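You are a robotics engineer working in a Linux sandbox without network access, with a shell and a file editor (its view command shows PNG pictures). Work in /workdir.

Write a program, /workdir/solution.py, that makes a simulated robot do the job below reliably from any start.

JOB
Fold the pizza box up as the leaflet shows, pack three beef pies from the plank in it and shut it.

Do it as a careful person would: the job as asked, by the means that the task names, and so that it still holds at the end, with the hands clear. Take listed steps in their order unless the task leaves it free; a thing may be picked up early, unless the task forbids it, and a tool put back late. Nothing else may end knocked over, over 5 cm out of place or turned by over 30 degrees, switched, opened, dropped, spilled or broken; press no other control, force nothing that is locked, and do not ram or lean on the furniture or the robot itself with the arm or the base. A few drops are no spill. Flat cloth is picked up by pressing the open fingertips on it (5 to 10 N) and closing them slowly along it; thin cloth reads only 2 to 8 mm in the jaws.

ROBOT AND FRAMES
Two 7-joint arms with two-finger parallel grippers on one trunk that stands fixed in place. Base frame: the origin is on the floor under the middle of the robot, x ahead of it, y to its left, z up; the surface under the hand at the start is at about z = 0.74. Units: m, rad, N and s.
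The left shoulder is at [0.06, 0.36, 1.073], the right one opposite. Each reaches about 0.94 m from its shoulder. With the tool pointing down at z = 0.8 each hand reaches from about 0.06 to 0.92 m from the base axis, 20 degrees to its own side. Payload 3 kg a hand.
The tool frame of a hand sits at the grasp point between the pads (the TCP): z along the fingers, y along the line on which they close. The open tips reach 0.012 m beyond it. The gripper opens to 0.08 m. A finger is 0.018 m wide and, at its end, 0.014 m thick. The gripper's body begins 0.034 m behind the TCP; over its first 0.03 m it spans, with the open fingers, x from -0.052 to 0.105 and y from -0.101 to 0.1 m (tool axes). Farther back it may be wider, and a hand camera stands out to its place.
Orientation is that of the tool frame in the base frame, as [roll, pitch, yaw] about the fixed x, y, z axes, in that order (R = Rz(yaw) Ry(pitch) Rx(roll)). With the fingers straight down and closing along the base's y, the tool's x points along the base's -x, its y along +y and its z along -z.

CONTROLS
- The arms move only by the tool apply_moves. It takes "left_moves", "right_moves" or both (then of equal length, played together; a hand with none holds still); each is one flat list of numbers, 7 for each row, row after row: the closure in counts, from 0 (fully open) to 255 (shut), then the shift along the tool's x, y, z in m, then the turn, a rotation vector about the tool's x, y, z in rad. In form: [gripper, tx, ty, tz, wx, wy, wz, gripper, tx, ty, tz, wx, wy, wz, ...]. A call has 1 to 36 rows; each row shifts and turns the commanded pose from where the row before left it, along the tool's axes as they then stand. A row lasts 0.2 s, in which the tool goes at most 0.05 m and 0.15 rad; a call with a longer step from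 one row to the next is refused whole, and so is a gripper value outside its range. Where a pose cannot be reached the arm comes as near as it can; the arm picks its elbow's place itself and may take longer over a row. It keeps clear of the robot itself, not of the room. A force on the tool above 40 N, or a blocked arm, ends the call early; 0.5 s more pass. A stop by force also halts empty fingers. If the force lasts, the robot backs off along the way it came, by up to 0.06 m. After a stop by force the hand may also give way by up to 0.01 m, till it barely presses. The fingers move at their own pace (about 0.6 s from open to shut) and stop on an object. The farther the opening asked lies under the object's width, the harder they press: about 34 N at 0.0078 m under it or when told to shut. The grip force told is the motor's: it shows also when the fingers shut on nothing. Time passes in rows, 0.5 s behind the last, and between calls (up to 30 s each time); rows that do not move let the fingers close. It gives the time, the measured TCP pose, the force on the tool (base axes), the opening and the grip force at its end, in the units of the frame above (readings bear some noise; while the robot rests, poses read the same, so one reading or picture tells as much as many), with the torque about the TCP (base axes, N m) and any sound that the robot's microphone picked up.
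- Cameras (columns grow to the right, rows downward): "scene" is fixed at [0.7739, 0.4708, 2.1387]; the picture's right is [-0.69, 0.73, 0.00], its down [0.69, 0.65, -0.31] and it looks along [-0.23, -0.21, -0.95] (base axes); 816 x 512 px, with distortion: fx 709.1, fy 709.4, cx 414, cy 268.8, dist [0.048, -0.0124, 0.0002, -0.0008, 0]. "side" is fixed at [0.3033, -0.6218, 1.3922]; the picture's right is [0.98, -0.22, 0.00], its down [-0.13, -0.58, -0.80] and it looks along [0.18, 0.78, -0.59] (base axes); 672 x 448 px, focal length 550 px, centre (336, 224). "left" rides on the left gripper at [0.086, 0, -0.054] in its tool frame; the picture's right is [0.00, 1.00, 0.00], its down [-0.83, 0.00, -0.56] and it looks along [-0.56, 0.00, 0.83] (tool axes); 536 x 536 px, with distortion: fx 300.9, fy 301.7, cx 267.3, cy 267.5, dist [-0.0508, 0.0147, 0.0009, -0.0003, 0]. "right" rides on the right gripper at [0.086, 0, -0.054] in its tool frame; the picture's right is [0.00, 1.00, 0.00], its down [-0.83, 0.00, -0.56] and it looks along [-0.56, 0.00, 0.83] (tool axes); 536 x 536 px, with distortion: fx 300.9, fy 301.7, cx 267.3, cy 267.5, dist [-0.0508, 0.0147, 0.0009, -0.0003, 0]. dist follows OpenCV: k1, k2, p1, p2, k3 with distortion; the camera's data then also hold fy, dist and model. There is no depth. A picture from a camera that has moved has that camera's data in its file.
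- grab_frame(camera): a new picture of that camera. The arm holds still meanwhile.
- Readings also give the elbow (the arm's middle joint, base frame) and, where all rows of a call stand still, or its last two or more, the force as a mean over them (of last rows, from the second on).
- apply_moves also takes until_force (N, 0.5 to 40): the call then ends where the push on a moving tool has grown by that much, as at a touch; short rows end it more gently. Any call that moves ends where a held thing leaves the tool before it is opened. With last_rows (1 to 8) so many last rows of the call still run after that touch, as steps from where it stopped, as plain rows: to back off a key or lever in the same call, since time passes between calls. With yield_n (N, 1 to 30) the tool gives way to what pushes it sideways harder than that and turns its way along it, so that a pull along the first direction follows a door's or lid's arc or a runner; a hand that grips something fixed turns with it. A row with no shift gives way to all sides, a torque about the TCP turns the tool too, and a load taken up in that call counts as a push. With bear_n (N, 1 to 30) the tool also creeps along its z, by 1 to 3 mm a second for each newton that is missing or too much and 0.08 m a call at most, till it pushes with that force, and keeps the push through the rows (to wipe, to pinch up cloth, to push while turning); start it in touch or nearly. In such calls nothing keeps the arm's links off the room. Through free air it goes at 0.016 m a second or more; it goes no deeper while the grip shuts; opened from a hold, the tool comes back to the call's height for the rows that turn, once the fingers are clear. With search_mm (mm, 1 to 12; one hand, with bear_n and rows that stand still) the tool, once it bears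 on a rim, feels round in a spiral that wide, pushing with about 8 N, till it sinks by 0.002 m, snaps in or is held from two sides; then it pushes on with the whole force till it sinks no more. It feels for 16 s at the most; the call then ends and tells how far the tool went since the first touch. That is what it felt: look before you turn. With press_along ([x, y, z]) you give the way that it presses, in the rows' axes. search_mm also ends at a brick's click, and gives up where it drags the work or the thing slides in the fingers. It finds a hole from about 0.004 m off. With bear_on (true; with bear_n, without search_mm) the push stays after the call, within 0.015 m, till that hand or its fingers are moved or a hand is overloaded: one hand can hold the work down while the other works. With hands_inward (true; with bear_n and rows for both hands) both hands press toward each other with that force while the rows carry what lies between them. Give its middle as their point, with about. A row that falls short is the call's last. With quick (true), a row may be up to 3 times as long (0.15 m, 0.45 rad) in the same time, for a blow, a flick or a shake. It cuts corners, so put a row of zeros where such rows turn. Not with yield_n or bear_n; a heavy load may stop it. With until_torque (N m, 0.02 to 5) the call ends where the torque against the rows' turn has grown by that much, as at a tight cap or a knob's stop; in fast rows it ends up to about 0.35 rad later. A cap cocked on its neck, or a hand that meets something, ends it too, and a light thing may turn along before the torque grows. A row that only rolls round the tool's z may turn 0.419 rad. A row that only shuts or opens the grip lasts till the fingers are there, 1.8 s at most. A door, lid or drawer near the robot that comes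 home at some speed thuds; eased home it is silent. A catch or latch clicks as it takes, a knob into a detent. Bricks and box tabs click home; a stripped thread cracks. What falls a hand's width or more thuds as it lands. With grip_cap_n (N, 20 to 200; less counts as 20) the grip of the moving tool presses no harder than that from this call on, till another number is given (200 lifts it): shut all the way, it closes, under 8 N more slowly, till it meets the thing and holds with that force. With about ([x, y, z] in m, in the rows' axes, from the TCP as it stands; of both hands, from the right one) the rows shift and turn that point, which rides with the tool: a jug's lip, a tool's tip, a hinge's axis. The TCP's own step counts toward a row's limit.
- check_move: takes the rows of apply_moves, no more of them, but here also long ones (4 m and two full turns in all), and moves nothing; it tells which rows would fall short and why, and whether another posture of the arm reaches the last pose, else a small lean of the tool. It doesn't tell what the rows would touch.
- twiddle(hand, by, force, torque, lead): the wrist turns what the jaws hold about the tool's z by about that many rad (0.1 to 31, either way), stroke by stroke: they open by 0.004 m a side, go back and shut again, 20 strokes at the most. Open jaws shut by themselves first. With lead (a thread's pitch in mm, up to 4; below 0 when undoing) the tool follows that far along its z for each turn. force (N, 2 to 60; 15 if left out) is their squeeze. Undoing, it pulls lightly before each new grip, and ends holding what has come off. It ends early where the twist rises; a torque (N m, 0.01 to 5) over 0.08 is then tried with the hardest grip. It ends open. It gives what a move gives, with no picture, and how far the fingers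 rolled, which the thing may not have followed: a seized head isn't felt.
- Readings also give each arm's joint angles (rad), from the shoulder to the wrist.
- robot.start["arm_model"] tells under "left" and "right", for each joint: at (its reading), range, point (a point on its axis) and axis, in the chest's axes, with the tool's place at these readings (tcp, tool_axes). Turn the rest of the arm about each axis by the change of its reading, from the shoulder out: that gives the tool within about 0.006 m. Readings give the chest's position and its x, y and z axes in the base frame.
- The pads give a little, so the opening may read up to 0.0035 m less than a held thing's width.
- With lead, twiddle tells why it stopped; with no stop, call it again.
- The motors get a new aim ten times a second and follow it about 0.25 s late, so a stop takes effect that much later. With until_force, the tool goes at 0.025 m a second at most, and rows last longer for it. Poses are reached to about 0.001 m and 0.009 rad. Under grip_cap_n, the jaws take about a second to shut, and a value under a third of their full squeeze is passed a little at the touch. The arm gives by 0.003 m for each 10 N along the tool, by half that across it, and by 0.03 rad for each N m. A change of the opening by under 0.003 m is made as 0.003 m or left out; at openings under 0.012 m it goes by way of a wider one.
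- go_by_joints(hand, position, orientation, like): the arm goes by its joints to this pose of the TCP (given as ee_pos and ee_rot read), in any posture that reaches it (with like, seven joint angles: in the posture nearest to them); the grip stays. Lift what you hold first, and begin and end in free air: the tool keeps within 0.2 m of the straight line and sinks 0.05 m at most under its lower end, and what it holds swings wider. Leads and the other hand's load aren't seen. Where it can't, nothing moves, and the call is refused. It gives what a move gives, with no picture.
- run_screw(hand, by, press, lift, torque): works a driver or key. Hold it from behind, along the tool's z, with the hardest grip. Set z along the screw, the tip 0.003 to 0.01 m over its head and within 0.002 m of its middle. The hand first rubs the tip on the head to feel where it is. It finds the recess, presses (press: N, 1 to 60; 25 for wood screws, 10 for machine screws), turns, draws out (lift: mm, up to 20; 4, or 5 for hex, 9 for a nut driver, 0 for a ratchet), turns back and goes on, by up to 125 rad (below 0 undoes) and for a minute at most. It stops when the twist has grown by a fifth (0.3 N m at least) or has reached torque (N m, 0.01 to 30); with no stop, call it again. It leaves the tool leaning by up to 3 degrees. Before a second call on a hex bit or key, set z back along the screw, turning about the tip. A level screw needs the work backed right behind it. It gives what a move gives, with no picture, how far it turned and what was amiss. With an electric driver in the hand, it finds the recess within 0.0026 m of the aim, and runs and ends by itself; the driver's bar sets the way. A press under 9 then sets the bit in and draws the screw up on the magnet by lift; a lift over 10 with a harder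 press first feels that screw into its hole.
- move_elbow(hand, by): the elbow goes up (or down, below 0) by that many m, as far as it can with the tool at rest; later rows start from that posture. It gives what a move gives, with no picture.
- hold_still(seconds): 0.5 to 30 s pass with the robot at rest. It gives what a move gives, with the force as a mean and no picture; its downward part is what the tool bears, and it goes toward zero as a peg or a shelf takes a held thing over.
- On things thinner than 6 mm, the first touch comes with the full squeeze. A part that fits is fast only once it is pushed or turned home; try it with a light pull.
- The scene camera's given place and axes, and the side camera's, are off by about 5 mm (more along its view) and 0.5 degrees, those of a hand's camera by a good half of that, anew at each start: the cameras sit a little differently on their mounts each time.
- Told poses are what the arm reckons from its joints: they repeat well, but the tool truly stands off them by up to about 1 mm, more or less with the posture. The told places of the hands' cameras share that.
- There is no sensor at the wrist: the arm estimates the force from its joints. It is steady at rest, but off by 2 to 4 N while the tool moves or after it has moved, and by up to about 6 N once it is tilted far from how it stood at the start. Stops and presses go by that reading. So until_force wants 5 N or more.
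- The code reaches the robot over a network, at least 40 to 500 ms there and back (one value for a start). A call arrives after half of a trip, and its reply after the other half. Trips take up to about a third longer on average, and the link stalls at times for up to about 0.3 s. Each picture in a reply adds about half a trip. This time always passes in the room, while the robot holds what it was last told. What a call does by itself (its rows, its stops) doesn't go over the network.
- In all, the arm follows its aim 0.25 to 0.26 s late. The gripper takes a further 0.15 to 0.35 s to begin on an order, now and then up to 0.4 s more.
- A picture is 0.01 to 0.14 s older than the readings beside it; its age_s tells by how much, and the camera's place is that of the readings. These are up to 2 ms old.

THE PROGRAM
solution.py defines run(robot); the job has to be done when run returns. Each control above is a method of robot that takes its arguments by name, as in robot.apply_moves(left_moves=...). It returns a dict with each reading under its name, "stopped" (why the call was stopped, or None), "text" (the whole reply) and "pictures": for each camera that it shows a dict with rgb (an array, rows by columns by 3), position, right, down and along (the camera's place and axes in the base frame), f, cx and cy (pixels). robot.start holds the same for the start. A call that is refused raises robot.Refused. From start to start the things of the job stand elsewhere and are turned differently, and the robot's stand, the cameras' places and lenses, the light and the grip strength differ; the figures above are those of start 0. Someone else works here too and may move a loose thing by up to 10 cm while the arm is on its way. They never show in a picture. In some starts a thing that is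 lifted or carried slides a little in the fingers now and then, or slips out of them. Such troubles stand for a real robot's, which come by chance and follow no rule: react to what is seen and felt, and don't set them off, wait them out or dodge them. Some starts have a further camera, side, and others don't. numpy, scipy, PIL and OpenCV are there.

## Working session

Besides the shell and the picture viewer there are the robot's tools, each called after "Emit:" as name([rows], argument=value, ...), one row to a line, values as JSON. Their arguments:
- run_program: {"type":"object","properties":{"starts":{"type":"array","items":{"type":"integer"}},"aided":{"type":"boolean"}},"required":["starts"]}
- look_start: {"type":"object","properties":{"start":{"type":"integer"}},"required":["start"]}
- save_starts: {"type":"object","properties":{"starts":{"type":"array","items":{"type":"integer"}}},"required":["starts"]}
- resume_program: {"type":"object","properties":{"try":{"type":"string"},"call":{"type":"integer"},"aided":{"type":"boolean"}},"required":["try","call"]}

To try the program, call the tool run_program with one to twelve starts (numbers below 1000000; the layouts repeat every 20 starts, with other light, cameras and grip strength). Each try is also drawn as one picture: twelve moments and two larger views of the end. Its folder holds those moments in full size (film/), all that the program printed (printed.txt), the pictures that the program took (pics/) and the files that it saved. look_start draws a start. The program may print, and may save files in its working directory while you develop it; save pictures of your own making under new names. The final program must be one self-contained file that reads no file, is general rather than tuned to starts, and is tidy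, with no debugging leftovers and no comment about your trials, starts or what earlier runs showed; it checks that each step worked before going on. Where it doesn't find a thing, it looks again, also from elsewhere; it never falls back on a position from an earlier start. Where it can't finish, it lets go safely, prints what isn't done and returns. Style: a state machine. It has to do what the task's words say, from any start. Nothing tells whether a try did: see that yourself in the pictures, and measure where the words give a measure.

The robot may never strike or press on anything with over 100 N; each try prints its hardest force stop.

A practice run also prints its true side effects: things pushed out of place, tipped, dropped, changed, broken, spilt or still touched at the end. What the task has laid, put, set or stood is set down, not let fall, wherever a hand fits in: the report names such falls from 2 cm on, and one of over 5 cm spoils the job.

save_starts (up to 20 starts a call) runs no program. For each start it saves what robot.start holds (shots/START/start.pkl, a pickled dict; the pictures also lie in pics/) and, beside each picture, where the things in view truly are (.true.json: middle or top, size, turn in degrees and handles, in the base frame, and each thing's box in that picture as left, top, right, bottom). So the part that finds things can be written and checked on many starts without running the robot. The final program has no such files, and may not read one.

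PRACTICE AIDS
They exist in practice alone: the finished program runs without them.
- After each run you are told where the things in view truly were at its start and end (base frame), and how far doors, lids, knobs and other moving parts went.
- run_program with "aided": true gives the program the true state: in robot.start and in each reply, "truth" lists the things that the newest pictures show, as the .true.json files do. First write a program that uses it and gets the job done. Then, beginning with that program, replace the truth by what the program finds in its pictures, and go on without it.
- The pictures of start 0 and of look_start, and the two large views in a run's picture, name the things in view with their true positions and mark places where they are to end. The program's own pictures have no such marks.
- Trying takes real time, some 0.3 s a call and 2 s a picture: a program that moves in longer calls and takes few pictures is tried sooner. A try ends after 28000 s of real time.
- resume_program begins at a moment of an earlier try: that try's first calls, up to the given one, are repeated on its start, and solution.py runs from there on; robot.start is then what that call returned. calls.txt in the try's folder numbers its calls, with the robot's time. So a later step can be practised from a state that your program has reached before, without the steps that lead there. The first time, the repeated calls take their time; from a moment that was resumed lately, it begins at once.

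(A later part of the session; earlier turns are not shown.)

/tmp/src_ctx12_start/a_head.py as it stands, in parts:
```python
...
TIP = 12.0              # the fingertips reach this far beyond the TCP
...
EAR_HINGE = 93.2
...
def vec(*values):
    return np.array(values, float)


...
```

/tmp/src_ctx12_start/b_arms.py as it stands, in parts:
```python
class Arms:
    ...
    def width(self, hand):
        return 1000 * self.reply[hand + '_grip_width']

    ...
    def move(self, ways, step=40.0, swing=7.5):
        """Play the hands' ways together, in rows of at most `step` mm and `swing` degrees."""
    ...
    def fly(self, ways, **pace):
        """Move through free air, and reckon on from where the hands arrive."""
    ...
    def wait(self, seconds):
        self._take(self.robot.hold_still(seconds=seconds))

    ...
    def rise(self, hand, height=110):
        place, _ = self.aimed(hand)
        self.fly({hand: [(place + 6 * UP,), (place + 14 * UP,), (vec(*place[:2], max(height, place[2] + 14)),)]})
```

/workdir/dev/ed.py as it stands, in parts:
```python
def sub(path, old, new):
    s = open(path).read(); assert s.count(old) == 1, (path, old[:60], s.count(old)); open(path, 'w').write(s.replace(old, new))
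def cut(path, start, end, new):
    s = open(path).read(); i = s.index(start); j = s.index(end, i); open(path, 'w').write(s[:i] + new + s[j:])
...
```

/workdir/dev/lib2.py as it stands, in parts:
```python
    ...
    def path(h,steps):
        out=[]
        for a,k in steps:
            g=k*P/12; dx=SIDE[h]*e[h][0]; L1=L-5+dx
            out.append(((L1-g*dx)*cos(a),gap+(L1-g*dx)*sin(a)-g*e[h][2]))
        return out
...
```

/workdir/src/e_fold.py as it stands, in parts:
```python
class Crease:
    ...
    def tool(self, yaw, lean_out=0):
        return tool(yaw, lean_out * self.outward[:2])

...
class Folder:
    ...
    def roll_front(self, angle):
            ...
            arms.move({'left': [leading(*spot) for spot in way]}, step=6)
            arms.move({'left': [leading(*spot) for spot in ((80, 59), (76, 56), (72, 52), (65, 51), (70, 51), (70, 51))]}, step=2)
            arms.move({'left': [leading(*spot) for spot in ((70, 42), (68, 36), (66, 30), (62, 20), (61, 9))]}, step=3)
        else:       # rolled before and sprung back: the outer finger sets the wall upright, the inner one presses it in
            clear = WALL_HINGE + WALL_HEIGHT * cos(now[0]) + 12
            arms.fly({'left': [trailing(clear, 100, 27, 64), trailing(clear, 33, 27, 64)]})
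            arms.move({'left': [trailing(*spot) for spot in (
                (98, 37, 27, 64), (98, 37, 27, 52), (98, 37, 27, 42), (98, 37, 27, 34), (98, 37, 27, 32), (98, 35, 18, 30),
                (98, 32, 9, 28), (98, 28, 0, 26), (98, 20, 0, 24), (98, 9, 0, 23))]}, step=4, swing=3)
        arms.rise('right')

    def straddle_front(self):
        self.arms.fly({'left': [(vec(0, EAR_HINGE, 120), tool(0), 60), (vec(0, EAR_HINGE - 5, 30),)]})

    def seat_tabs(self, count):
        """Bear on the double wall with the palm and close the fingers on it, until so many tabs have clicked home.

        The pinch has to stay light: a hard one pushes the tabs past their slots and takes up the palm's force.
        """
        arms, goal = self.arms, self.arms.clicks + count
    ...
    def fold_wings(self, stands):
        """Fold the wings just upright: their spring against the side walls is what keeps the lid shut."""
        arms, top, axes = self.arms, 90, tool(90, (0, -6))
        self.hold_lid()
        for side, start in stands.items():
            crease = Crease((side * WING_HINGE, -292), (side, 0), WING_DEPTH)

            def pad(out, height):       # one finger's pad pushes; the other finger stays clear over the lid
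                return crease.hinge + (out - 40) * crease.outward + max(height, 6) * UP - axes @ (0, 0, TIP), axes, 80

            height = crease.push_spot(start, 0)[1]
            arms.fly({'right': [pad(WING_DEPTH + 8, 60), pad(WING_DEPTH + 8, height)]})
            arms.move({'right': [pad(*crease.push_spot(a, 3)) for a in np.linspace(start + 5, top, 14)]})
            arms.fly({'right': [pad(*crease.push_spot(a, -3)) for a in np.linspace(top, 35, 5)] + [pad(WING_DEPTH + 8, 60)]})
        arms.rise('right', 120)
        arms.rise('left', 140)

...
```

```bash
cd /workdir; cat src/f_job.py
```

```text
def both(name, angle):
    return {f'{side} {name}': angle for side in SIDE.values()}


class Job:
    """The state machine. Every state acts, then looks; what is seen decides which state comes next."""

    STEPS = {'find': 'finding the box', 'place': 'sliding the card within reach', 'sides': 'folding the side walls',
             'back_ears': 'folding the back ears', 'front_ears': 'folding the front ears',
             'front': 'raising the front wall', 'roll': 'rolling the front wall over', 'tabs': 'seating the tabs',
             'drag': 'sliding the tray back within reach', 'start_wings': 'lifting the wings',
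             'wings': 'folding the wings', 'flap': 'folding the flap', 'lid_off_table': 'lifting the lid',
             'lid_up': 'raising the back wall', 'find_pies': 'finding the pies', 'pack': 'packing the pies',
             'shut': 'shutting the lid', 'press': 'pressing the lid home'}
    TRIES = {'pack': 10, 'find_pies': 10, 'find': 8}
    SPRUNG_BACK = {'front': 53, 'top': 52, 'inner': 56}
    USUAL = {'sides': both('side', 78), 'back_ears': both('back ear', 91), 'front_ears': both('front ear', 91),
             'front': {'front': 37, 'top': 3, 'inner': 34}, 'roll': SPRUNG_BACK, 'tabs': SPRUNG_BACK,
             'start_wings': both('wing', 15), 'wings': both('wing', 44),
             'flap': {'flap': 102}, 'lid_off_table': {'back': 12, 'lid': -2},
             'lid_up': {'back': 34, 'lid': 7}, 'shut': {'back': 90, 'lid': 75, **both('wing', 87)},
             'press': {'lid': 89}}      # the angles at which a step tends to leave the creases that it works on
    LOCKED = {'front': 89.6, 'top': 80.5, 'inner': 99, **both('side', 88.7), **both('front ear', 89.6)}
    SURVEYS = ((480, 40), (600, 120), (440, -120), (600, -120))
    PIE_SURVEYS = ((90, 360, 260, 0), (150, 380, 300, 50), (-20, 220, 260, 0), (230, 250, 260, 0))
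    SLOTS = ((-42, 30), (42, 30), (0, -28))

    def __init__(self, robot):
        self.arms, self.eyes = Arms(robot), Eyes(robot)
        self.folder = Folder(self.arms)
        self.mishaps = Trouble, robot.Refused
        self.tries = dict.fromkeys(self.STEPS, 0)
        self.box = Box(np.zeros(len(COORDINATES)))
        self.usual = {}
        self.calibrated = False
        self.work_x = None
        self.clicks_before_roll = None
        self.pies = []

    def run(self):
        state = 'find'
        while state != 'done':
            if self.tries[state] >= self.TRIES.get(state, 5):
                print(f'Not finished: {self.STEPS[state]} did not succeed, and the steps after it are not done.')
                return
            self.tries[state] += 1
            self.usual = self.USUAL.get(state, self.usual)
            self.attempt(state, getattr(self, state))
            state = self.next_state() if self.calibrated and self.attempt(state, self.look) else 'find'
        print('The box is folded, packed and shut.')

    def attempt(self, state, action):
        try:
            action()
            return True
        except self.mishaps as mishap:
            print(f'While {self.STEPS[state]}: {mishap}')
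            self.let_go()
            return False

    def let_go(self):
        arms = self.arms
        away = [self.folder.fall_out] if self.folder.in_line() else [partial(arms.rise, hand, 150) for hand in HANDS]
        for step in [arms.back_out] + away:
            try:
                step()
            except self.mishaps as mishap:
                print(f'While letting go: {mishap}')

    def next_state(self):
        angle = self.box.angle

        def all_over(least, ending):
            return all(value >= least for name, value in angle.items() if name.endswith(ending))

        if self.loose_tabs():
            if angle['front'] > 82 and self.clicks_before_roll is not None:
                return 'tabs'
            if max(angle['far side'], angle['near side']) < 10 and not self.in_place(12, 3):
                return 'place'
            if not all_over(60 if all_over(40, 'back ear') else 68, 'side'):
                return 'sides'
            if not all_over(80, 'back ear'):
                return 'back_ears'
            if not all_over(80, 'front ear'):
                return 'front_ears'
            return 'front' if angle['front'] < 28 else 'roll'
        if angle['lid'] > 65 and angle['back'] > 80 and all_over(70, 'wing'):
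            return 'done' if angle['lid'] > 86.5 else 'press'
        if angle['back'] + angle['lid'] < 75 and self.tries['drag'] < 3 and not self.in_place(40, 10):
            return 'drag'
        if angle['back'] + angle['lid'] < 5.5:
            if not all_over(35, 'wing'):
                return 'wings' if all_over(9, 'wing') else 'start_wings'
            return 'flap' if angle['flap'] < 92 else 'lid_off_table'
        if angle['back'] < 26:
            return 'lid_up'
        return 'shut' if len(self.packed()) >= 3 else 'pack' if self.loose_pies() else 'find_pies'

    def view(self, left, right):
        """Pictures from both hands, each at (u, v, height, yaw), tipped so that its camera looks well down."""
        arms, ways = self.arms, {}
        for hand, (u, v, height, yaw) in zip(HANDS, (left, right)):
            here = arms.aimed(hand)[0]
            lifted = vec(*here[:2], max(here[2], height - 50 if here[1] < 260 else 110))     # far left, the elbow must stay in
            ways[hand] = [(lifted,), ((lifted + (u, v, height)) / 2, tool((arms.yaw(hand) + yaw) / 2)),
                          (vec(u, v, height), tool(yaw, (20 * cos(yaw), 20 * sin(yaw))), 80)]
        try:
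            arms.fly(ways)
        except OutOfReach:
            pass        # a picture from nearly there serves as well
        arms.lift_elbows()
        return [self.eyes.picture(hand) for hand in HANDS]

    def take_box(self, box):
        self.box, self.arms.frame = box, box.frame

    def look(self):
        """Bring what is known of the box and the pies up to date; if the box has shifted, look again from over it."""
        for _ in range(3):
            z = 270 if max(self.box.angle['back'], self.usual.get('back', 0)) > 25 else 200
            views = self.view((70, 20, z, -85), (70, -280, z, -60)) + self.view((0, 70, z, -10), (0, -220, z, 10))
            box = self.eyes.track(self.box, views, self.usual, {} if self.loose_tabs() else self.LOCKED)
            if box is None:
                raise Trouble('the box is not to be seen')
            shift = np.abs((box.state - self.box.state)[:3] * (1, 1, 4)).max()
            self.take_box(box)
            if shift < 25:
                break
        self.usual = {}
        for hand in HANDS:
            self.arms.untwist(hand)
        if box.angle['back'] + box.angle['lid'] < 75:
            self.pies = self.eyes.pies(views[::2], self.pies)

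    def find(self):
        """Search from high up, each time from somewhere else; the first views of the card also gauge the cameras."""
        self.arms.frame = Frame(*self.SURVEYS[(self.tries['find'] - 1) // 2 % len(self.SURVEYS)], 0)
        views = self.view((50, 160, 280, -10), (50, -160, 280, 10))
        box = self.eyes.search(self.box.having(self.usual), views) or self.eyes.search(self.box, views)
        if box is None:
            raise Trouble('the box is not in view')
        self.take_box(box)
        if not self.calibrated:
            for left, right in (((20, 60, 200, -10), (20, -230, 200, 10)), ((20, 40, 190, -90), (20, -300, 190, -60)),
                                ((40, 120, 180, 50), (20, -220, 190, 90))):
                views += self.view(left, right)
            self.take_box(self.eyes.calibrate(self.box, views))
            self.calibrated = True
            self.pies = self.eyes.pies(views, [])

    def work_place(self):
        """Square to the robot, as near as the table allows, and clear of the pies' plank."""
        x = self.work_x or 435
        y = min([-20] + [pie[1] - 300 for pie in self.pies if abs(pie[0] - x) < 150])
        return Frame(x, max(y, -50), 0)

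    def in_place(self, shift, twist):
        here, goal = self.box.frame, self.work_place()
        return self.work_x and np.abs(here.origin - goal.origin).max() < shift and abs(here.heading) < twist

    def table_reaches(self, x):
        """Feel with a fingertip, beside the card, whether the table's top reaches to x."""
        arms = self.arms
        spots = [vec(x, y, TABLE_Z) for y in (0, 50, -50, 100, -100, 150, -150, -200, -250, -300)]
        free = [spot for spot, (u, v, _) in zip(spots, self.box.frame.from_base(spots)) if abs(u) > 165 or not -390 < v < 225]
        if not free:
            return True
        arms.frame = Frame(x, free[0][1], 0)
        hand, other, away = ('left', 'right', -300) if free[0][1] >= 0 else ('right', 'left', 300)
        try:
            arms.fly({hand: (vec(0, 0, 120), tool(0), 0), other: (vec(130, away, 200), tool(0))})
            arms.fly({hand: [(vec(0, 0, TIP + 10),), (vec(0, 0, TIP + 4),)]})
            arms.move({hand: [(vec(0, 0, TIP - 4),)] * 2}, step=1)
            found = arms.give(hand)[2] > 2
            arms.rise(hand, 60)
        finally:
            arms.frame = self.box.frame
        return found

    def place(self):
        """Slide the flat card to where both arms can work on it."""
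        if self.work_x is None:
            found_x = self.box.frame.origin[0]
            self.work_x = next((x for x in np.arange(np.clip(found_x + 20, 405, 435), 560, 30)
                                if x > found_x - 45 or self.table_reaches(x - 115)), 560)
            self.look()
        self.bring_to_work_place(self.folder.slide)

    def drag(self):
        self.bring_to_work_place(self.folder.drag_tray)

    def bring_to_work_place(self, bring):
        goal = self.work_place()
        bring(goal)
        self.take_box(self.box.having({'x': goal.origin[0], 'y': goal.origin[1], 'heading': goal.heading}))

    def sides(self):
        self.folder.fold_sides(self.box.angle)

    def ears(self, end):
        self.folder.fold_ears(end, [s for s in SIDE if self.box.angle[f'{SIDE[s]} {END[end]} ear'] < 80])

    def back_ears(self):
        self.ears(-1)

    def front_ears(self):
        self.ears(1)

    def front(self):
        self.folder.raise_front(self.box.angle)

    def roll(self):
        self.clicks_before_roll = self.arms.clicks
        self.folder.roll_front(self.box.angle)
        self.folder.seat_tabs(self.loose_tabs())

    def tabs(self):
        self.folder.straddle_front()
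        self.folder.seat_tabs(self.loose_tabs())

    def loose_tabs(self):
        return 2 if self.clicks_before_roll is None else max(0, 2 - (self.arms.clicks - self.clicks_before_roll))

    def start_wings(self):
        self.folder.start_wings()

    def wings(self):
        stands = {s: self.box.angle[f'{SIDE[s]} wing'] for s in SIDE}
        self.folder.fold_wings({s: angle for s, angle in stands.items() if angle < 35})

    def flap(self):
        self.folder.fold_flap(self.box.angle['flap'])

    def lid_off_table(self):
        self.folder.start_lid(self.box.angle['flap'])

    def lid_up(self):
        self.folder.raise_lid(self.box.angle['back'] + self.box.angle['lid'])

    def packed(self):
        return [pie for pie in map(self.box.frame.from_base, self.pies) if np.abs(pie[:2]).max() < 75]

    def loose_pies(self):
        return [pie for pie in map(self.box.frame.from_base, self.pies) if np.abs(pie[:2]).max() > 110]

    def find_pies(self):
        spot = self.PIE_SURVEYS[(self.tries['find_pies'] - 1) % len(self.PIE_SURVEYS)]
        self.pies = self.eyes.pies(self.view(spot, (20, -230, 280, 10))[:1], self.pies)

    def yaw_for(self, pie):
        """A yaw at which the fingers clear the box and the other pies; far left, the hand's thin side faces the wall."""
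        others = [other for other in self.loose_pies() if np.linalg.norm(other - pie) > 30]

        def room(yaw):
            tips = [pie[:2] + side * 45 * tool(yaw)[:2, 1] for side in (1, -1)]
            return min([16] + [np.abs(tip).max() - 100 for tip in tips]
                       + [np.linalg.norm(tip - other[:2]) - PIE_RADIUS for tip in tips for other in others])

        best = np.interp(self.box.frame.to_base(pie)[1], (330, 430), (0, 90)) - self.box.frame.heading
        return max((best + change for change in (0, -20, 20, -40, -60, -90)), key=room)

    def hover_over_pie(self):
        """Bring the open fingers down to just over the nearest loose pie, following it if it is moved meanwhile."""
        arms, pie, low = self.arms, min(self.loose_pies(), key=lambda p: p[1]), False
        for _ in range(8):
            if low:
                arms.fly({'left': [(vec(*pie[:2], 90),), (pie + 36 * UP,)]})
            else:
                arms.fly({'left': [(vec(*arms.aimed('left')[0][:2], 130),), (vec(*pie[:2], 130), tool(self.yaw_for(pie)), 76)],
                          'right': (vec(0, -290, 280),)})
            pies = self.eyes.pies([self.eyes.picture('left')], self.pies)
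            seen = min(map(self.box.frame.from_base, pies), key=lambda p: np.linalg.norm(p - pie), default=pie + 99)
            in_place = np.linalg.norm((seen - pie)[:2]) < (12 if low else 20)
            if low and in_place:
                return pie
            self.pies, low = pies, in_place
            if not self.loose_pies():
                break
            pie = min(self.loose_pies(), key=lambda p: np.linalg.norm(p - pie))
        raise Trouble('the pie is no longer there')

    def holds_pie(self):
        """The light grip hardly stands out from the reading's noise, so a low reading is taken again."""
        for _ in range(5):
            if self.arms.grip_force('left') > 0.35:
                return True
            self.arms.wait(0.5)
        return False

    def carry(self, pie, slot):
        """Carry the pie low, so that a slip does it no harm; tells whether it has stayed between the fingers."""
        arms = self.arms
        gate = slot + (pie[:2] - slot) * min(1, 185 / np.linalg.norm(pie[:2] - slot))
        try:
            for leg in ([(pie + 14 * UP,), (vec(*pie[:2], 65),)], [(vec(*gate, 65), tool(0))],
                        [(vec(*gate, 80),), (vec(*slot, 80),)], [(vec(*slot, 48),)]):
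                arms.fly({'left': leg}, step=30)
                if not self.holds_pie():
                    return False
        except Trouble:
            arms.fly({'left': [(vec(*arms.aimed('left')[0][:2], 80),), (vec(*gate, 80),), (vec(*gate, 32),)]}, step=25)
            raise
        arms.move({'left': [(vec(*slot, 30),), (vec(*slot, 25),), (vec(*slot, CARD + 18),)]}, step=10)
        return True

    def pack(self):
        arms = self.arms
        slot = vec(*max(self.SLOTS, key=lambda slot: min([58] + [np.linalg.norm(p[:2] - slot) for p in self.packed()])))
        pie = self.hover_over_pie()
        arms.move({'left': (pie + 4 * UP,)}, step=8)
        if arms.give('left')[2] > 2.5:
            raise Trouble('a finger came down on the pie')
        arms.grip('left', 50.5)     # any tighter, and the pie would keep a dent
        arms.wait(2)
        try:
            arrived = self.carry(pie, slot)
        finally:
            arms.grip('left', 64)
        arms.rise('left', 120)
        if not arrived:
            raise Trouble('the pie is not between the fingers')
        self.pies = [p for p in self.pies if np.linalg.norm(p - self.box.frame.to_base(pie)) > 40]

    def shut(self):
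        self.folder.shut_lid(self.box.angle)

    def press(self):
        self.folder.press_lid()


def run(robot):
    Job(robot).run()
```

```bash
cd /workdir; cat src/c_model.py src/d_eyes.py; cat src/x_truth.py
```

```text
def card_layout():
    """The creases (name: parent, hinge, outward) and the convex pieces (crease, outline) of the flat card."""
    def across(*half):
        return list(half) + [(-u, v) for u, v in reversed(half)]

    top, inner, lid = WALL_HINGE + WALL_HEIGHT, WALL_HINGE + WALL_HEIGHT + TOP_WIDTH, -WALL_HINGE - WALL_HEIGHT
    creases = {'front': (None, (0, WALL_HINGE), (0, 1)), 'top': ('front', (0, top), (0, 1)),
               'inner': ('top', (0, inner), (0, 1)), 'back': (None, (0, -WALL_HINGE), (0, -1)),
               'lid': ('back', (0, lid), (0, -1)), 'flap': ('lid', (0, -FLAP_HINGE), (0, -1))}
    pieces = [(None, across((SIDE_HINGE, -WALL_HINGE), (SIDE_HINGE, WALL_HINGE))),
              ('front', across((93, WALL_HINGE), (93, top))), ('top', across((89, top), (89, inner))),
              ('inner', across((88.5, inner), (85.5, inner + INNER_DEPTH))),
              ('back', across((91, -WALL_HINGE), (91, lid))), ('lid', across((WING_HINGE, lid), (WING_HINGE, -FLAP_HINGE))),
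              ('flap', across((81, -FLAP_HINGE), (70, -FLAP_HINGE - FLAP_DEPTH - 0.3)))]
    for s, side in SIDE.items():
        creases[f'{side} side'] = None, (s * SIDE_HINGE, 0), (s, 0)
        creases[f'{side} wing'] = 'lid', (s * WING_HINGE, 0), (s, 0)
        half = [(f'{side} side', [(SIDE_HINGE, -95), (138.7, -95), (138.7, 95), (SIDE_HINGE, 95)]),
                (f'{side} wing', [(WING_HINGE, -151.5), (96, -154.5), (103, -160), (111, -169), (119, -181),
                                  (125.3, -194), (125.3, -305), (WING_HINGE, -320)]),
                ('inner', [(35, inner + INNER_DEPTH), (68, inner + INNER_DEPTH), (67, 200), (36, 200)])]
        for e, tip in ((1, 152.7), (-1, 148.8)):
            creases[f'{side} {END[e]} ear'] = f'{side} side', (0, e * EAR_HINGE), (0, e)
            half.append((f'{side} {END[e]} ear', [(u, e * v) for u, v in (
                (94, EAR_HINGE), (136.7, EAR_HINGE), (136.7, tip - 19), (127.5, tip), (94, tip))]))
        pieces += [(name, [(s * u, v) for u, v in outline]) for name, outline in half]
    return creases, pieces


CREASES, PIECES = card_layout()
PRISMS = [np.array([(u, v, z) for z in (0, CARD) for u, v in outline], float) for _, outline in PIECES]
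SPANS = [slice(end - len(prism), end) for prism, end in zip(PRISMS, np.cumsum([len(prism) for prism in PRISMS]))]
COORDINATES = ['x', 'y', 'heading', *CREASES]


class Box:
    """The card's place on the table and the angles of its creases, as one vector in the order of COORDINATES."""

    def __init__(self, state):
        self.state = np.array(state, float)
        self.frame = Frame(*state[:3])
        self.angle = dict(zip(CREASES, self.state[3:]))

    def having(self, values):
        return Box([values.get(name, value) for name, value in zip(COORDINATES, self.state)])

    def corners(self):
        """The corners of all pieces in the base frame, the outer face's before the inner face's."""
        poses = {None: (self.frame.axes, self.frame.origin)}
        for name, (parent, hinge, (a, b)) in CREASES.items():
            (axes, origin), pivot = poses[parent], vec(*hinge, CARD / 2)
            bend = cv2.Rodrigues(np.radians(self.angle[name]) * vec(b, -a, 0))[0]
            poses[name] = axes @ bend, origin + axes @ (pivot - bend @ pivot)
        return np.concatenate([prism @ poses[name][0].T + poses[name][1] for (name, _), prism in zip(PIECES, PRISMS)])


class View:
    """A picture from a hand's camera, straightened, with its colours taken relative to the grey of the table."""

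    FINGER = ((-0.47, 0.24), (-0.33, 0.24), (-0.33, 0.58), (-0.58, 0.62), (-0.66, 0.75), (0, 0.75), (0, 1), (-1, 1),
              (-1, 0.62), (-0.68, 0.46), (-0.64, 0.24))     # where an open finger shows, in focal lengths

    def __init__(self, hand, picture, mount):
        self.hand, self.mount = hand, mount
        self.position = 1000 * vec(*picture['position'])
        self.axes = np.array([picture['right'], picture['down'], picture['along']], float)
        self.focal, self.centre = vec(picture['f'], picture.get('fy', picture['f'])), vec(picture['cx'], picture['cy'])
        matrix = np.vstack([np.c_[np.diag(self.focal), self.centre], (0, 0, 1)])
        rgb = cv2.undistort(np.ascontiguousarray(picture['rgb']), matrix, vec(*picture.get('dist', [0] * 5)))
        red, green, blue = np.log(cv2.GaussianBlur(rgb.astype(np.float32), (0, 0), 0.6) + 2).transpose(2, 0, 1)
        self.clear = np.ones(green.shape, np.uint8)
        for mirror in (1, -1):
            cv2.fillPoly(self.clear, [np.int32(np.array(self.FINGER) * (mirror, 1) * self.focal + self.centre)], 0)
        grey = (np.abs(red - green) < 0.14) & (np.abs(green - blue) < 0.14) & (green > 3.5)
        grey = grey if grey.sum() > 2000 else np.abs(green - blue) <= np.abs(green - blue).min()
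        self.yellow = green - blue - np.median((green - blue)[grey])
        self.red = red - green - np.median((red - green)[grey])
        card = np.clip(self.yellow / 0.1 - 1.6, -1, np.clip(2 - 20 * (self.red - 0.72 * self.yellow), 0, 1))
        self.card = self._halved(cv2.dilate(card, None) * self.clear)       # drawings come out a pixel too wide
        self.steps = [self._halved((np.tanh(np.abs(cv2.Sobel(green, -1, dx, 1 - dx, scale=1 / 8)) / 0.04) - 0.4) * self.clear)
                      for dx in (1, 0)]

    @staticmethod
    def _halved(image):
        return cv2.resize(image.astype(np.float32), None, fx=0.5, fy=0.5, interpolation=cv2.INTER_AREA)

    def project(self, points, mount=None):
        """Pixels of points in the base frame; `mount` is the shift and turn by which the camera sits off its place."""
        mount = self.mount if mount is None else mount
        seen = ((points - self.position) @ self.axes.T - mount[:3]) @ cv2.Rodrigues(np.radians(mount[3:]))[0]
        return np.clip(seen[..., :2] / np.maximum(seen[..., 2:], 5), -5, 5) * self.focal + self.centre

    def sample(self, image, pixels):
        return cv2.remap(image, pixels.astype(np.float32), None, cv2.INTER_LINEAR)

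    def draw(self, corners, mount=None):
        """The card as it would show at half size: one number for each face and each cut edge, 0 beside the card."""
        canvas = np.zeros(self.card.shape, np.uint8)
        pixels = np.int32(np.round((self.project(corners, mount) - 0.5) * 4))
        middles = np.array([corners[span].mean(0) for span in SPANS])
        depth = np.linalg.norm(middles - self.position, axis=1) + 1000 * (middles[:, 2] < TABLE_Z + 6)
        for index in np.argsort(-depth):
            span = SPANS[index]
            inner = (span.start + span.stop) // 2
            faces_camera = (corners[inner] - corners[span.start]) @ (self.position - middles[index]) > 0
            cv2.fillConvexPoly(canvas, cv2.convexHull(pixels[span]), 2 * int(index) + 1, shift=3)
            cv2.fillConvexPoly(canvas, pixels[inner:span.stop] if faces_camera else pixels[span.start:inner],
                               2 * int(index) + 2, shift=3)
        return canvas

    def likeness(self, corners):
        """Rewards card colour under the drawing and steps in brightness along its lines."""
        canvas = self.draw(corners)
        return float(self.card[canvas > 0].sum()
                     + 1.5 * ((self.steps[0][:, 1:] + self.steps[0][:, :-1])[canvas[:, 1:] != canvas[:, :-1]].sum()
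                              + (self.steps[1][1:] + self.steps[1][:-1])[canvas[1:] != canvas[:-1]].sum()) / 2)

    def outline(self, corners, mount):
        """Points on the card's outline as weights of the corners, their normals, and how far out the picture has them."""
        pixels, weights, normals = self.project(corners, mount), [], []
        for span in SPANS:
            hull = span.start + cv2.convexHull(np.float32(pixels[span]), returnPoints=False)[:, 0]
            for a, b in zip(hull, np.roll(hull, -1)):
                dx, dy = pixels[b] - pixels[a]
                count = int(min(np.hypot(dx, dy), 600) / 7)
                for share in (np.arange(count) + 0.5) / max(count, 1):
                    weights.append(np.bincount([a, b], [1 - share, share], len(corners)))
                    normals.append(vec(dy, -dx) / np.hypot(dx, dy))
        weights, normals = np.reshape(weights, (-1, len(corners))), np.reshape(normals, (-1, 2))
        lines = self.project(weights @ corners, mount)[:, None] + np.arange(-6, 6.5, 0.5)[:, None] * normals[:, None]
        covered = self.sample(np.float32(self.draw(corners, mount) > 0), (lines[:, 20:] - 0.5) / 2).max(1) > 0.3
        free = ~covered & (self.sample(np.float32(self.clear), lines).min(1) > 0.9)
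        solid = np.clip(self.sample(self.yellow, lines) / 0.2 - 0.3, 0, 1)[free]
        sharp = (solid[:, :3].mean(1) > 0.7) & (solid[:, -3:].mean(1) < 0.3)
        return weights[free], normals[free], np.where(sharp, solid.sum(1) / 2 - 6.25, np.nan)
class Eyes:
    """Finds the card and the pies in the pictures of the hands' cameras."""

    SHIFTS = ({'x': 1}, {'y': 1}, {'heading': 0.3}, {'heading': 0.3, 'x': -1})
    COUPLED = ({'front': 1, 'top': -1}, {'front': 1, 'inner': -2}, {'top': 1, 'inner': -1}, {'back': 1, 'lid': -1.2})

    def __init__(self, robot):
        self.robot = robot
        self.mounts = {hand: np.zeros(6) for hand in HANDS}

    def picture(self, hand):
        return View(hand, self.robot.grab_frame(camera=hand)['pictures'][hand], self.mounts[hand])

    @staticmethod
    def likeness(state, views):
        corners = Box(state).corners()
        if corners[:, 2].min() < TABLE_Z - 2.5 or state[3:].min() < -6:
            return -np.inf
        return sum(view.likeness(corners) for view in views)

    @staticmethod
    def climb(score, state, moves, sizes):
        """Try the moves in ever smaller steps, and keep those that raise the score."""
        ways = [vec(*[move.get(name, 0) for name in COORDINATES]) for move in moves]
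        best = score(state)
        for size in sizes:
            for _ in range(6):
                before = best
                for step in [sign * size * way for way in ways for sign in (1, -1)]:
                    trial = score(state + step)
                    if trial > best:
                        best, state = trial, state + step
                if best == before:
                    break
        return state

    @staticmethod
    def refine(state, views, slack, mount_slack, groups):
        """Least squares on the card's outline. Views of one group share a correction to their camera's mount.

        Gives the state, the corrections and the share of the outline that fits.
        """
        count = len(state)
        prior = np.r_[state, np.zeros(6 * (max(groups) + 1))]
        slack = np.r_[slack, np.tile(np.repeat(mount_slack, 3), max(groups) + 1)]

        def mounts(values):
            return [view.mount + values[count + 6 * group:][:6] for view, group in zip(views, groups)]

        def reach(values):
            corners = Box(values[:count]).corners()
            return np.concatenate([(view.project(weights @ corners, mount) * normals).sum(1)
                                   for view, mount, (weights, normals, _) in zip(views, mounts(values), outlines)])

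        values = prior
        for scale in (4, 3, 2, 1, 0.7, 0.7):
            outlines = [view.outline(Box(values[:count]).corners(), mount) for view, mount in zip(views, mounts(values))]
            misses = np.concatenate([outline[2] for outline in outlines])
            here, seen = reach(values), np.isfinite(misses)
            slopes = np.array([reach(values + 0.05 * unit) - here for unit in np.eye(len(values))]).T[seen] / 0.05
            weighted = slopes.T / (1 + (misses[seen] / scale) ** 2)
            values = values + np.linalg.solve(weighted @ slopes + np.diag(slack ** -2),
                                              weighted @ misses[seen] + (prior - values) / slack ** 2)
        return values[:count], values[count:].reshape(-1, 6), np.sum(np.abs(misses[seen]) < 1.5) / max(len(misses), 60)

    def calibrate(self, box, views):
        """Learn how the cameras sit on their mounts from many views of the flat card."""
        state, corrections, share = self.refine(box.state, views, np.r_[30, 30, 10, [0.01] * len(CREASES)], (5, 0.4),
                                                [HANDS.index(view.hand) for view in views])
        if share < 0.7:
            raise Trouble('the views of the card do not agree')
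        for hand, correction in zip(HANDS, corrections):
            self.mounts[hand] += correction
        return Box(state)

    def track(self, box, views, expected, fixed):
        """Follow the card after a step that usually leaves the `expected` angles; the `fixed` ones are known."""
        box = box.having(fixed)
        usual = box.having({**expected, **fixed})
        loose = [name for name in CREASES if name not in fixed]
        worked = [name for name in loose if name in expected]
        rate, cap = np.array([(0, 0)] * 3 + [(2, 40) if name in worked else (25, 250) for name in CREASES]).T

        def score(state):
            return self.likeness(state, views) - np.minimum(rate * np.abs(state - usual.state), cap).sum()

        state = max((self.climb(score, start.state, self.SHIFTS, (24, 8, 3)) for start in [box] + [usual] * bool(worked)), key=score)
        for name in worked + loose:
            state = max([state] + [Box(state).having({name: angle}).state for angle in range(0, 126, 5)], key=score)
        bends = [{name: 1} for name in loose] + [move for move in self.COUPLED if set(move) <= set(worked)]
        state = self.climb(score, state, bends + list(self.SHIFTS), (8, 4, 2))
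        slack = [4 if name in worked else 2 if name in loose and angle else 0.01 for name, angle in Box(state).angle.items()]
        state, _, share = self.refine(state, views, np.r_[20, 20, 5, slack], (0.7, 0.1), range(len(views)))
        return Box(np.r_[state[:3], np.round(state[3:], 1)]) if share > 0.75 else None

    def search(self, shape, views):
        """Look all over the table for a card that is folded like `shape`."""
        score = partial(self.likeness, views=views)
        places = sorted((np.r_[x, y, heading, shape.state[3:]] for x in range(250, 800, 50) for y in range(-350, 450, 50)
                         for heading in range(-180, 180, 20)), key=score, reverse=True)
        fits = []
        while places and len(fits) < 8:
            state = self.climb(score, places[0], self.SHIFTS, (24, 10, 4))
            state, _, share = self.refine(state, views, np.r_[30, 30, 10, [0.01] * len(CREASES)], (5, 0.4), range(len(views)))
            fits.append((share * score(state), share, state))
            places = [place for place in places[1:] if np.abs((place - state)[:3] / (80, 80, 25)).max() > 1]
        _, share, state = max(fits, key=lambda fit: fit[0])
        return Box(state) if share > 0.55 else None

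    @staticmethod
    def pies(views, known):
        """The middles of the pies in view, with those of the `known` ones that are out of view."""
        def near(point, others):
            return any(np.linalg.norm((point - other)[:2]) < 45 for other in others)

        cell, corner = 2.0, vec(150, -450, 0)
        grid = corner + np.dstack([*np.mgrid[:380, :620] * cell, np.full((380, 620), TABLE_Z + 31)])
        radius = cell * np.hypot(*np.mgrid[-19:20, -19:20])
        disc, ring = np.float32((radius < 26) * np.maximum(radius, 12)), np.float32((radius > 31) & (radius < 38))
        sums = np.zeros((3,) + grid.shape[:2], np.float32)
        for view in views:
            pixels = view.project(grid)
            yellow, clear = view.sample(view.yellow, pixels), view.sample(np.float32(view.clear), pixels)
            sums += np.array([np.clip((yellow - 0.42) / 0.14, 0, 1), yellow > 0.15, np.ones_like(yellow)]) * clear
        seen = np.minimum(sums[2], 1)

        def mean(image, kernel):
            return cv2.filter2D(image / np.maximum(sums[2], 1), -1, kernel) / np.maximum(cv2.filter2D(seen, -1, kernel), 1)

        in_view = cv2.filter2D(seen, -1, disc / disc.sum())
        score, raised = (mean(sums[0], disc) - mean(sums[0], ring)) * (in_view > 0.8), mean(sums[1], ring) > 0.35
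        found = []
        while score.max() > 0.5:
            peak = np.unravel_index(score.argmax(), score.shape)
            around = np.linalg.norm(grid - grid[peak], axis=2) < 45
            middle = grid[around & (score > 0.9 * score[peak])].mean(0)
            ray = middle - np.mean([view.position for view in views], axis=0)
            middle -= ray / ray[2] * PLANK * (not raised[peak])
            found.append(vec(*middle[:2], TABLE_Z + PIE_HEIGHT / 2 + PLANK * raised[peak]))
            score[around] = 0
        cells = [tuple(np.clip((pie - corner)[:2] / cell, 0, np.subtract(seen.shape, 1)).astype(int)) for pie in known]
        return found + [pie for pie, at in zip(known, cells) if in_view[at] < 0.98 and not near(pie, found)]
# ---------------- development only: perception from the truth, logs and data
import pickle
np.set_printoptions(precision=1, suppress=True, linewidth=200)
_LOG = open('log.txt', 'w')
def log(*a): print(*a, file=_LOG, flush=True)
NAMES = {'left side':'far side','right side':'near side','left front ear':'far front ear','right front ear':'near front ear','left back ear':'far back ear','right back ear':'near back ear','front wall':'front','wall top':'top','inner wall':'inner','back wall':'back','lid':'lid','left lid wing':'far wing','right lid wing':'near wing','lid flap':'flap'}
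SHORT = {'far side':'fS','near side':'nS','far front ear':'fFe','near front ear':'nFe','far back ear':'fBe','near back ear':'nBe','far wing':'fW','near wing':'nW'}
def show(angle, prev=None): return ' '.join('%s=%.0f'%(SHORT.get(k,k),v) for k,v in angle.items() if abs(v-(prev or {}).get(k,0))>1.5)
class TBox:
    def __init__(s, frame, angle): s.frame, s.angle = frame, dict(angle)
_ANG = {}
def true_state(things, old=None):
    T = {t['name'].replace('pizza box ',''): t for t in things}
    angle = dict(old.angle) if old else {k: 0.0 for k in NAMES.values()}
    angle.update(_ANG); angle.update({NAMES[k]: t['now'] for k, t in T.items() if k in NAMES})
    _ANG.update(angle)
    if 'pizza box' not in T: return TBox(old.frame if old else None, angle)
    t = T['pizza box']; th = (t['yaw']+360) % 360-180; A = [(0,0)]; P = [t['centre'][:2]]
    ref = {'left side':(91.5,0),'right side':(-91.5,0),'back wall':(0,-96.5),'front wall':(0,96.5)}
    if abs(angle['back']) < 1:
        ref['lid'] = (0,-144.8)
        if abs(angle['lid']) < 1: ref.update({'left lid wing':(87.1,-236.3),'right lid wing':(-87.1,-236.3),'lid flap':(0,-328)})
    for k, q in ref.items():
        if k in T: A.append(q); P.append(T[k]['pivot'][:2])
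    A = np.array(A,float); P = np.array(P)*1000
    if len(A) > 3:
        a = A-A.mean(0); p = P-P.mean(0); th = np.degrees(np.arctan2((a[:,0]*p[:,1]-a[:,1]*p[:,0]).sum(), (a*p).sum()))
    return TBox(Frame(*(P.mean(0)-turn((0,0,th))[:2,:2]@A.mean(0)), th), angle)
def true_pies(things):
    out = []
    for t in things:
        if t['name'] == 'beef pie' and all(np.linalg.norm(vec(*t['centre'])*1000-p) > 10 for p in out): out.append(vec(*t['centre'])*1000)
    return out
DATA = []; _NOW = [0]
_Eyes = Eyes; _STEP = ['']
class Eyes(_Eyes):
    n = 0; state = None
    def picture(s, hand):
        r = s.robot.grab_frame(camera=hand); p = r['pictures'][hand]; v = View(hand, p, s.mounts[hand])
        v.raw = dict({k: x for k, x in p.items() if k != 'rgb'}, truth=r.get('truth', []), name=hand, n=s.n); s.n += 1
        return v
    def note(s, tag, views, box, **more):
        things = [t for v in views for t in v.raw['truth']]; old = getattr(s, 'seen', None); line = '%-13s t=%.0f '%(tag, _NOW[0])
        line += 'box %.0f %.0f %.1f '%tuple(box.state[:3])+show(box.angle, old and old.angle) if box else 'NOT SEEN'
        d = dict(tag=tag, views=[v.raw for v in views], seen=box and box.state, mounts={h: m.copy() for h, m in s.mounts.items()}, **more)
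        if things:
            st = s.state = true_state(things, s.state)
            if st.frame: d.update(pose=(*st.frame.origin[:2], st.frame.heading), angle=dict(st.angle), pies=true_pies(things))
            if box and st.frame:
                e = box.state[:3]-d['pose']; bad = ['%s=%.0f'%(SHORT.get(k,k), a) for k, a in st.angle.items() if abs(a-box.angle[k]) > (2 if k == 'lid' else 9 if 'ear' in k else 5.5)]
                if bad or np.abs(e*(1,1,3)).max() > 2.2: line += ' !TRUE %s '%e+' '.join(bad)
        s.seen = box or old; DATA.append(d); pickle.dump(DATA, open('data.pkl', 'wb')); log(line)
    def track(s, box, views, usual, fixed):
        new = _Eyes.track(s, box, views, usual, fixed); s.note(_STEP[0], views, new, before=box.state, usual=usual, fixed=fixed); return new
    def calibrate(s, box, views):
        new = _Eyes.calibrate(s, box, views); s.note('calib', views, new); return new
    def search(s, shape, views):
        new = _Eyes.search(s, shape, views)
        if new is None or _NOW[0] > 15: s.note('search', views, new, before=shape.state)
        return new
    def pies(s, views, known):
        out = _Eyes.pies(views, known); T = true_pies([t for v in views for t in v.raw['truth']])
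        if _STEP[0] in ('pack', 'find_pies'): print('   pies', *[p.round(0) for p in out], 'true', *T, file=_TRACE)
        return out
_untwist0 = Arms.untwist
def _untwist(s, hand):
    t, q = s.reply['time'], s.reply[hand+'_joint angles'][2]; _untwist0(s, hand)
    if s.reply['time'] > t: print('   untwist', hand, '%.1f -> %.1f in %.1f s'%(q, s.reply[hand+'_joint angles'][2], s.reply['time']-t), s.reply['stopped'], file=_TRACE)
Arms.untwist = _untwist
_attempt = Job.attempt
def _att(s, state, action):
    _STEP[0] = state; return _attempt(s, state, action)
Job.attempt = _att
def _swivel(s, h):
    d = s.measured(h)[0][:2]-SHOULDER[h]; e = 1000*vec(*s.reply[h+'_elbow'][:2])-SHOULDER[h]
    return (d[0]*e[1]-d[1]*e[0])/np.linalg.norm(d)
_TRACE = open('trace.txt', 'w'); _take0 = Arms._take; _play0 = Arms._play
def _trace(s, hands, mark=''):
    import sys
    _NOW[0] = s.reply['time']; f = sys._getframe(1); names = []
    while f: names.append(f.f_code.co_name); f = f.f_back
    who = '/'.join([n for n in names if n not in ('_trace','_play','move','fly','run','<module>','_run_code','_run_module_code','run_path','_run_module_as_main','<genexpr>')][:2])
    ang = {NAMES[k]: t['now'] for t in s.reply.get('truth', []) for k in [t['name'].replace('pizza box ','')] if k in NAMES}
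    _ANG.update(ang); prev = getattr(s, '_ang', {}); ch = show(ang, prev); s._ang = {**prev, **{k: v for k, v in ang.items() if abs(v-prev.get(k,0)) > 1.5}}
    line = '%s%.0f %s '%(mark, s.reply['time'], who)+' '.join('%s%s e%s F%s w%.1f g%.0f'%(h[0], s.place(h).round(0), s.give(h), (s.frame.axes.T@vec(*s.reply[h+'_contact_force'])).round(0), s.width(h), s.grip_force(h)) for h in hands)+' elb %.0f %.0f y%.0f q3 %.1f %.1f '%(_swivel(s,'left'), _swivel(s,'right'), 1000*s.reply['left_elbow'][1], s.reply['left_joint angles'][2], s.reply['right_joint angles'][2])+ch
    line = line.replace('. ',' ').replace('.]',']').replace('[ ','[').replace('[ ','[').replace('  ',' ').replace('  ',' ')
    print(line, file=_TRACE, flush=True); return line
def _play(s, chains):
    try: _play0(s, chains)
    except Trouble:
        log(_trace(s, chains, 'STOP ')); log('   ', (s.reply['stopped'] or '')[:110], *_extra(s)); raise
    _trace(s, chains)
    if _extra(s): log('  NOTE t=%.0f'%s.reply['time'], *_extra(s))
def _extra(s): return [l[:200] for l in s.reply['text'].split('\n') if l.strip() and not l.startswith(('left_','right_','time','chest','stop','hardest')) and 'joints allow' not in l]
Arms._play = _play
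_let_go0 = Job.let_go
def _let_go(s):
    import sys
    log('  TROUBLE', str(sys.exc_info()[1])[:80]); _let_go0(s); s._troubles = getattr(s, '_troubles', 0)+1
    if s._troubles >= MAX_TROUBLES: raise SystemExit
Job.let_go = _let_go
MAX_TROUBLES = 5
_run0 = run
def run(robot):
    try: _run0(robot)
    except SystemExit: pass
```

```bash
cd /workdir; grep -n "def seat_tabs" -A32 /tmp/src_ctx12_start/e_fold.py; cat dev/mk2.sh dev/last.sh dev/tr.sh dev/rs.py; ls runs | tail -15
```

```text
286:    def seat_tabs(self, count):
287-        """Pinch the double wall lightly and press it down with the palm until so many tabs have clicked home."""
288-        arms, goal = self.arms, self.arms.clicks + count
289-
290-        def astride(height, opening, lean=0):
291-            axes = tool(0, (0, lean))
292-            return vec(0, EAR_HINGE, height) - axes @ (0, 0, TIP), axes, opening
293-
294-        for squeeze in (8, 8, 4):
295-            if arms.clicks < goal:      # the tabs drag on the floor; rocking the hand lifts the inner wall past it
296-                arms.move({'left': [astride(13, 22, -5)] * 2 + [astride(13, squeeze, -5)] * 5
297-                           + [astride(13, squeeze, lean) for lean in (-2, 1, 4, 4, 2, 0, 0)]})
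298-            for height in (3, -1, -4):
299-                if arms.clicks < goal and arms.width('left') < 13:
300-                    arms.move({'left': [astride(height, squeeze)] * 3}, step=5)
301-        arms.move({'left': [astride(14, opening) for opening in (14, 14, 30, 30, 70, 70, 70)]})
302-        arms.fly({'left': (vec(0, EAR_HINGE, 120),)})
303-
304-    def drag_tray(self, goal):
305-        """Take the tray by its double wall and slide it to `goal`."""
306-        arms = self.arms
307-        arms.fly({'left': [(vec(0, EAR_HINGE, 120), tool(0), 34), (vec(0, EAR_HINGE, 70),)]})
308-        arms.move({'left': (vec(0, EAR_HINGE, 36),)}, step=8)
309-        arms.grip('left', 4)
310-        if not 6 < arms.width('left') < 13:
311-            raise Trouble('the front wall is not between the fingers')
312-        arms.frame = goal
313-        try:
314-            arms.move({'left': (vec(0, EAR_HINGE, 36), tool(0))}, step=8, swing=1.5)
315-        finally:
316-            arms.grip('left', 34)
317-        arms.rise('left', 120)
318-
#!/bin/bash
# dev build: the program plus logs; "final" builds the program alone
cd /workdir; python - "$1" <<'PY'
import sys
parts = [open('src/%s.py' % n).read().strip('\n') for n in 'a_head b_arms c_model d_eyes e_fold f_job'.split()]
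if sys.argv[1] != 'final': parts += [open('src/x_truth.py').read()] + ([open(sys.argv[1]).read()] if sys.argv[1] else [])
open('solution.py', 'w').write('\n\n\n'.join(parts) + '\n')
PY
python -m py_compile solution.py
#!/bin/bash
# prints the logs of the newest batch of runs
n=$(ls /workdir/runs | sort -V | tail -1 | cut -d_ -f1); date
for d in $(ls -d /workdir/runs/${n}_* | sort -V); do echo "== $d"; cut -c1-${1:-250} $d/log.txt | tail -${2:-200}; tail -4 $d/printed.txt | cut -c1-200; done
#!/bin/bash
# tr.sh RUN PATTERN : trace lines without the elbow columns
grep -E "$2" /workdir/runs/$1/trace.txt | sed -e 's/ elb .* q3 [-0-9.]* [-0-9.]*//' -e 's/^\([A-Z ]*[0-9]*\) [a-z_]*\/[a-z_]* /\1 /' | cut -c1-${3:-200}
"""rs.py RUN TAG[:k] [extra.py] : builds solution.py so that it resumes after the k-th look with that tag; prints the call"""
import sys, pickle, re, subprocess, numpy as np
run = '/workdir/runs/'+sys.argv[1]; tag, _, k = sys.argv[2].partition(':')
D = pickle.load(open(run+'/data.pkl','rb')); idx = [i for i, d in enumerate(D) if d['tag'] == tag][int(k or -1)]; d = D[idx]
grabs = [l for l in open(run+'/calls.txt') if 'grab_frame' in l]; lines = open(run+'/calls.txt').read().splitlines()
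call = int(re.match(r'\s*(\d+)', grabs[d['views'][-1]['n']]).group(1))
while 'grab_frame' in [l for l in lines if re.match(r'\s*%d\b'%call, l)][0]: call -= 1
pies = [list(p) for p in D[0]['pies']] if D[0].get('pies') else []
locked = d['angle']['front'] > 85 and d['angle']['inner'] > 90
src = '''
def _find(self):
    self.take_box(Box(%r)); self.eyes.mounts = {h: np.array(m) for h, m in %r.items()}; self.calibrated = True
    self.clicks_before_roll = %r; self.work_x = %r; self.pies = [np.array(p) for p in %r]; Job.find = _find0
_find0 = Job.find; Job.find = _find
''' % ([float(x) for x in d['seen']], {h: [float(x) for x in m] for h, m in d['mounts'].items()}, -2 if locked else None, float(d['seen'][0]), [[float(x) for x in p] for p in pies])
open('/tmp/rs_extra.py','w').write(src + (open(sys.argv[3]).read() if len(sys.argv) > 3 else ''))
subprocess.run(['/workdir/dev/mk2.sh','/tmp/rs_extra.py']); print('call', call, np.round(d['seen']))
094_start34
094_start36
094_start42
095_start30
096_start27
097_start30
098_start30
099_start30
100_start42
101_start30
102_start30
103_start42
104_start30
105_start42
106_start30
```

```bash
cd /workdir; cp -r src /tmp/src_ctx13_start; python - <<'PY'
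import sys; sys.path.insert(0,'dev')
from ed import *
sub(E, """(98, 20, 0, 24), (98, 9, 0, 23))]}, step=4, swing=3)
        arms.rise('right')
""", """(98, 20, 0, 24), (98, 9, 0, 23))]}, step=4, swing=3)
        self.set_top_strip()
        arms.rise('right')

    def set_top_strip(self):
        \"\"\"Bear on the double wall with the palm, the fingers loose: under a lasting load the top strip creeps level.\"\"\"
        arms = self.arms
        arms.move({'left': [(vec(0, 86.5, height + TIP), tool(0), 23) for height in (9, 9, 3, -1, -5.5)]}, step=4)
        arms.wait(14)
        arms.move({'left': (vec(0, 86.5, 13 + TIP),)}, step=8)
""")
cut(E, "    def seat_tabs(self, count):", "    def drag_tray", '''    def seat_tabs(self, count):
        """Pinch the double wall lightly and press it down with the palm until so many tabs have clicked home."""
        arms, goal = self.arms, self.arms.clicks + count

        def astride(height, opening, lean=0):
            axes = tool(0, (0, lean))
            return vec(0, EAR_HINGE, height) - axes @ (0, 0, TIP), axes, opening

        for again in range(3):
            if arms.clicks >= goal:
                break
            if again:
                arms.move({'left': [astride(13, 8), astride(13, 23), astride(13, 23)]})
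                self.set_top_strip()
            # The tabs drag on the floor; rocking the hand lifts the inner wall past it.
            arms.move({'left': [astride(13, 22, -5)] * 2 + [astride(13, 8, -5)] * 5
                       + [astride(13, 8, lean) for lean in (-2, 1, 4, 4, 2, 0, 0)]})
            for height in (3, -1, -5.5):
                if arms.clicks < goal and arms.width('left') < 13:
                    arms.move({'left': [astride(height, 8)] * 3}, step=5)
            for _ in range(2):
                if arms.clicks < goal and arms.width('left') < 13:
                    arms.wait(3)
        arms.move({'left': [astride(14, opening) for opening in (8, 14, 30, 30, 70, 70, 70)]})
        arms.fly({'left': (vec(0, EAR_HINGE, 120),)})

''')
sub(E, "arms, top, axes = self.arms, 90, tool(90, (0, -6))", "arms, top, axes = self.arms, 94, tool(90, (0, -6))")
PY
cat dev/ed.py; sed -n '/def set_top_strip/,/def drag_tray/p' src/e_fold.py; dev/mk2.sh
```

```text
def sub(path, old, new):
    s = open(path).read(); assert s.count(old) == 1, (path, old[:60], s.count(old)); open(path, 'w').write(s.replace(old, new))
def cut(path, start, end, new):
    s = open(path).read(); i = s.index(start); j = s.index(end, i); open(path, 'w').write(s[:i] + new + s[j:])
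A, B, C, D, E, F, X = ['/workdir/src/%s.py' % n for n in 'a_head b_arms c_model d_eyes e_fold f_job x_truth'.split()]
    def set_top_strip(self):
        """Bear on the double wall with the palm, the fingers loose: under a lasting load the top strip creeps level."""
        arms = self.arms
        arms.move({'left': [(vec(0, 86.5, height + TIP), tool(0), 23) for height in (9, 9, 3, -1, -5.5)]}, step=4)
        arms.wait(14)
        arms.move({'left': (vec(0, 86.5, 13 + TIP),)}, step=8)

    def straddle_front(self):
        self.arms.fly({'left': [(vec(0, EAR_HINGE, 120), tool(0), 60), (vec(0, EAR_HINGE - 5, 30),)]})

    def seat_tabs(self, count):
        """Pinch the double wall lightly and press it down with the palm until so many tabs have clicked home."""
        arms, goal = self.arms, self.arms.clicks + count

        def astride(height, opening, lean=0):
            axes = tool(0, (0, lean))
            return vec(0, EAR_HINGE, height) - axes @ (0, 0, TIP), axes, opening

        for again in range(3):
            if arms.clicks >= goal:
                break
            if again:
                arms.move({'left': [astride(13, 8), astride(13, 23), astride(13, 23)]})
                self.set_top_strip()
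            # The tabs drag on the floor; rocking the hand lifts the inner wall past it.
            arms.move({'left': [astride(13, 22, -5)] * 2 + [astride(13, 8, -5)] * 5
                       + [astride(13, 8, lean) for lean in (-2, 1, 4, 4, 2, 0, 0)]})
            for height in (3, -1, -5.5):
                if arms.clicks < goal and arms.width('left') < 13:
                    arms.move({'left': [astride(height, 8)] * 3}, step=5)
            for _ in range(2):
                if arms.clicks < goal and arms.width('left') < 13:
                    arms.wait(3)
        arms.move({'left': [astride(14, opening) for opening in (8, 14, 30, 30, 70, 70, 70)]})
        arms.fly({'left': (vec(0, EAR_HINGE, 120),)})

    def drag_tray(self, goal):
```

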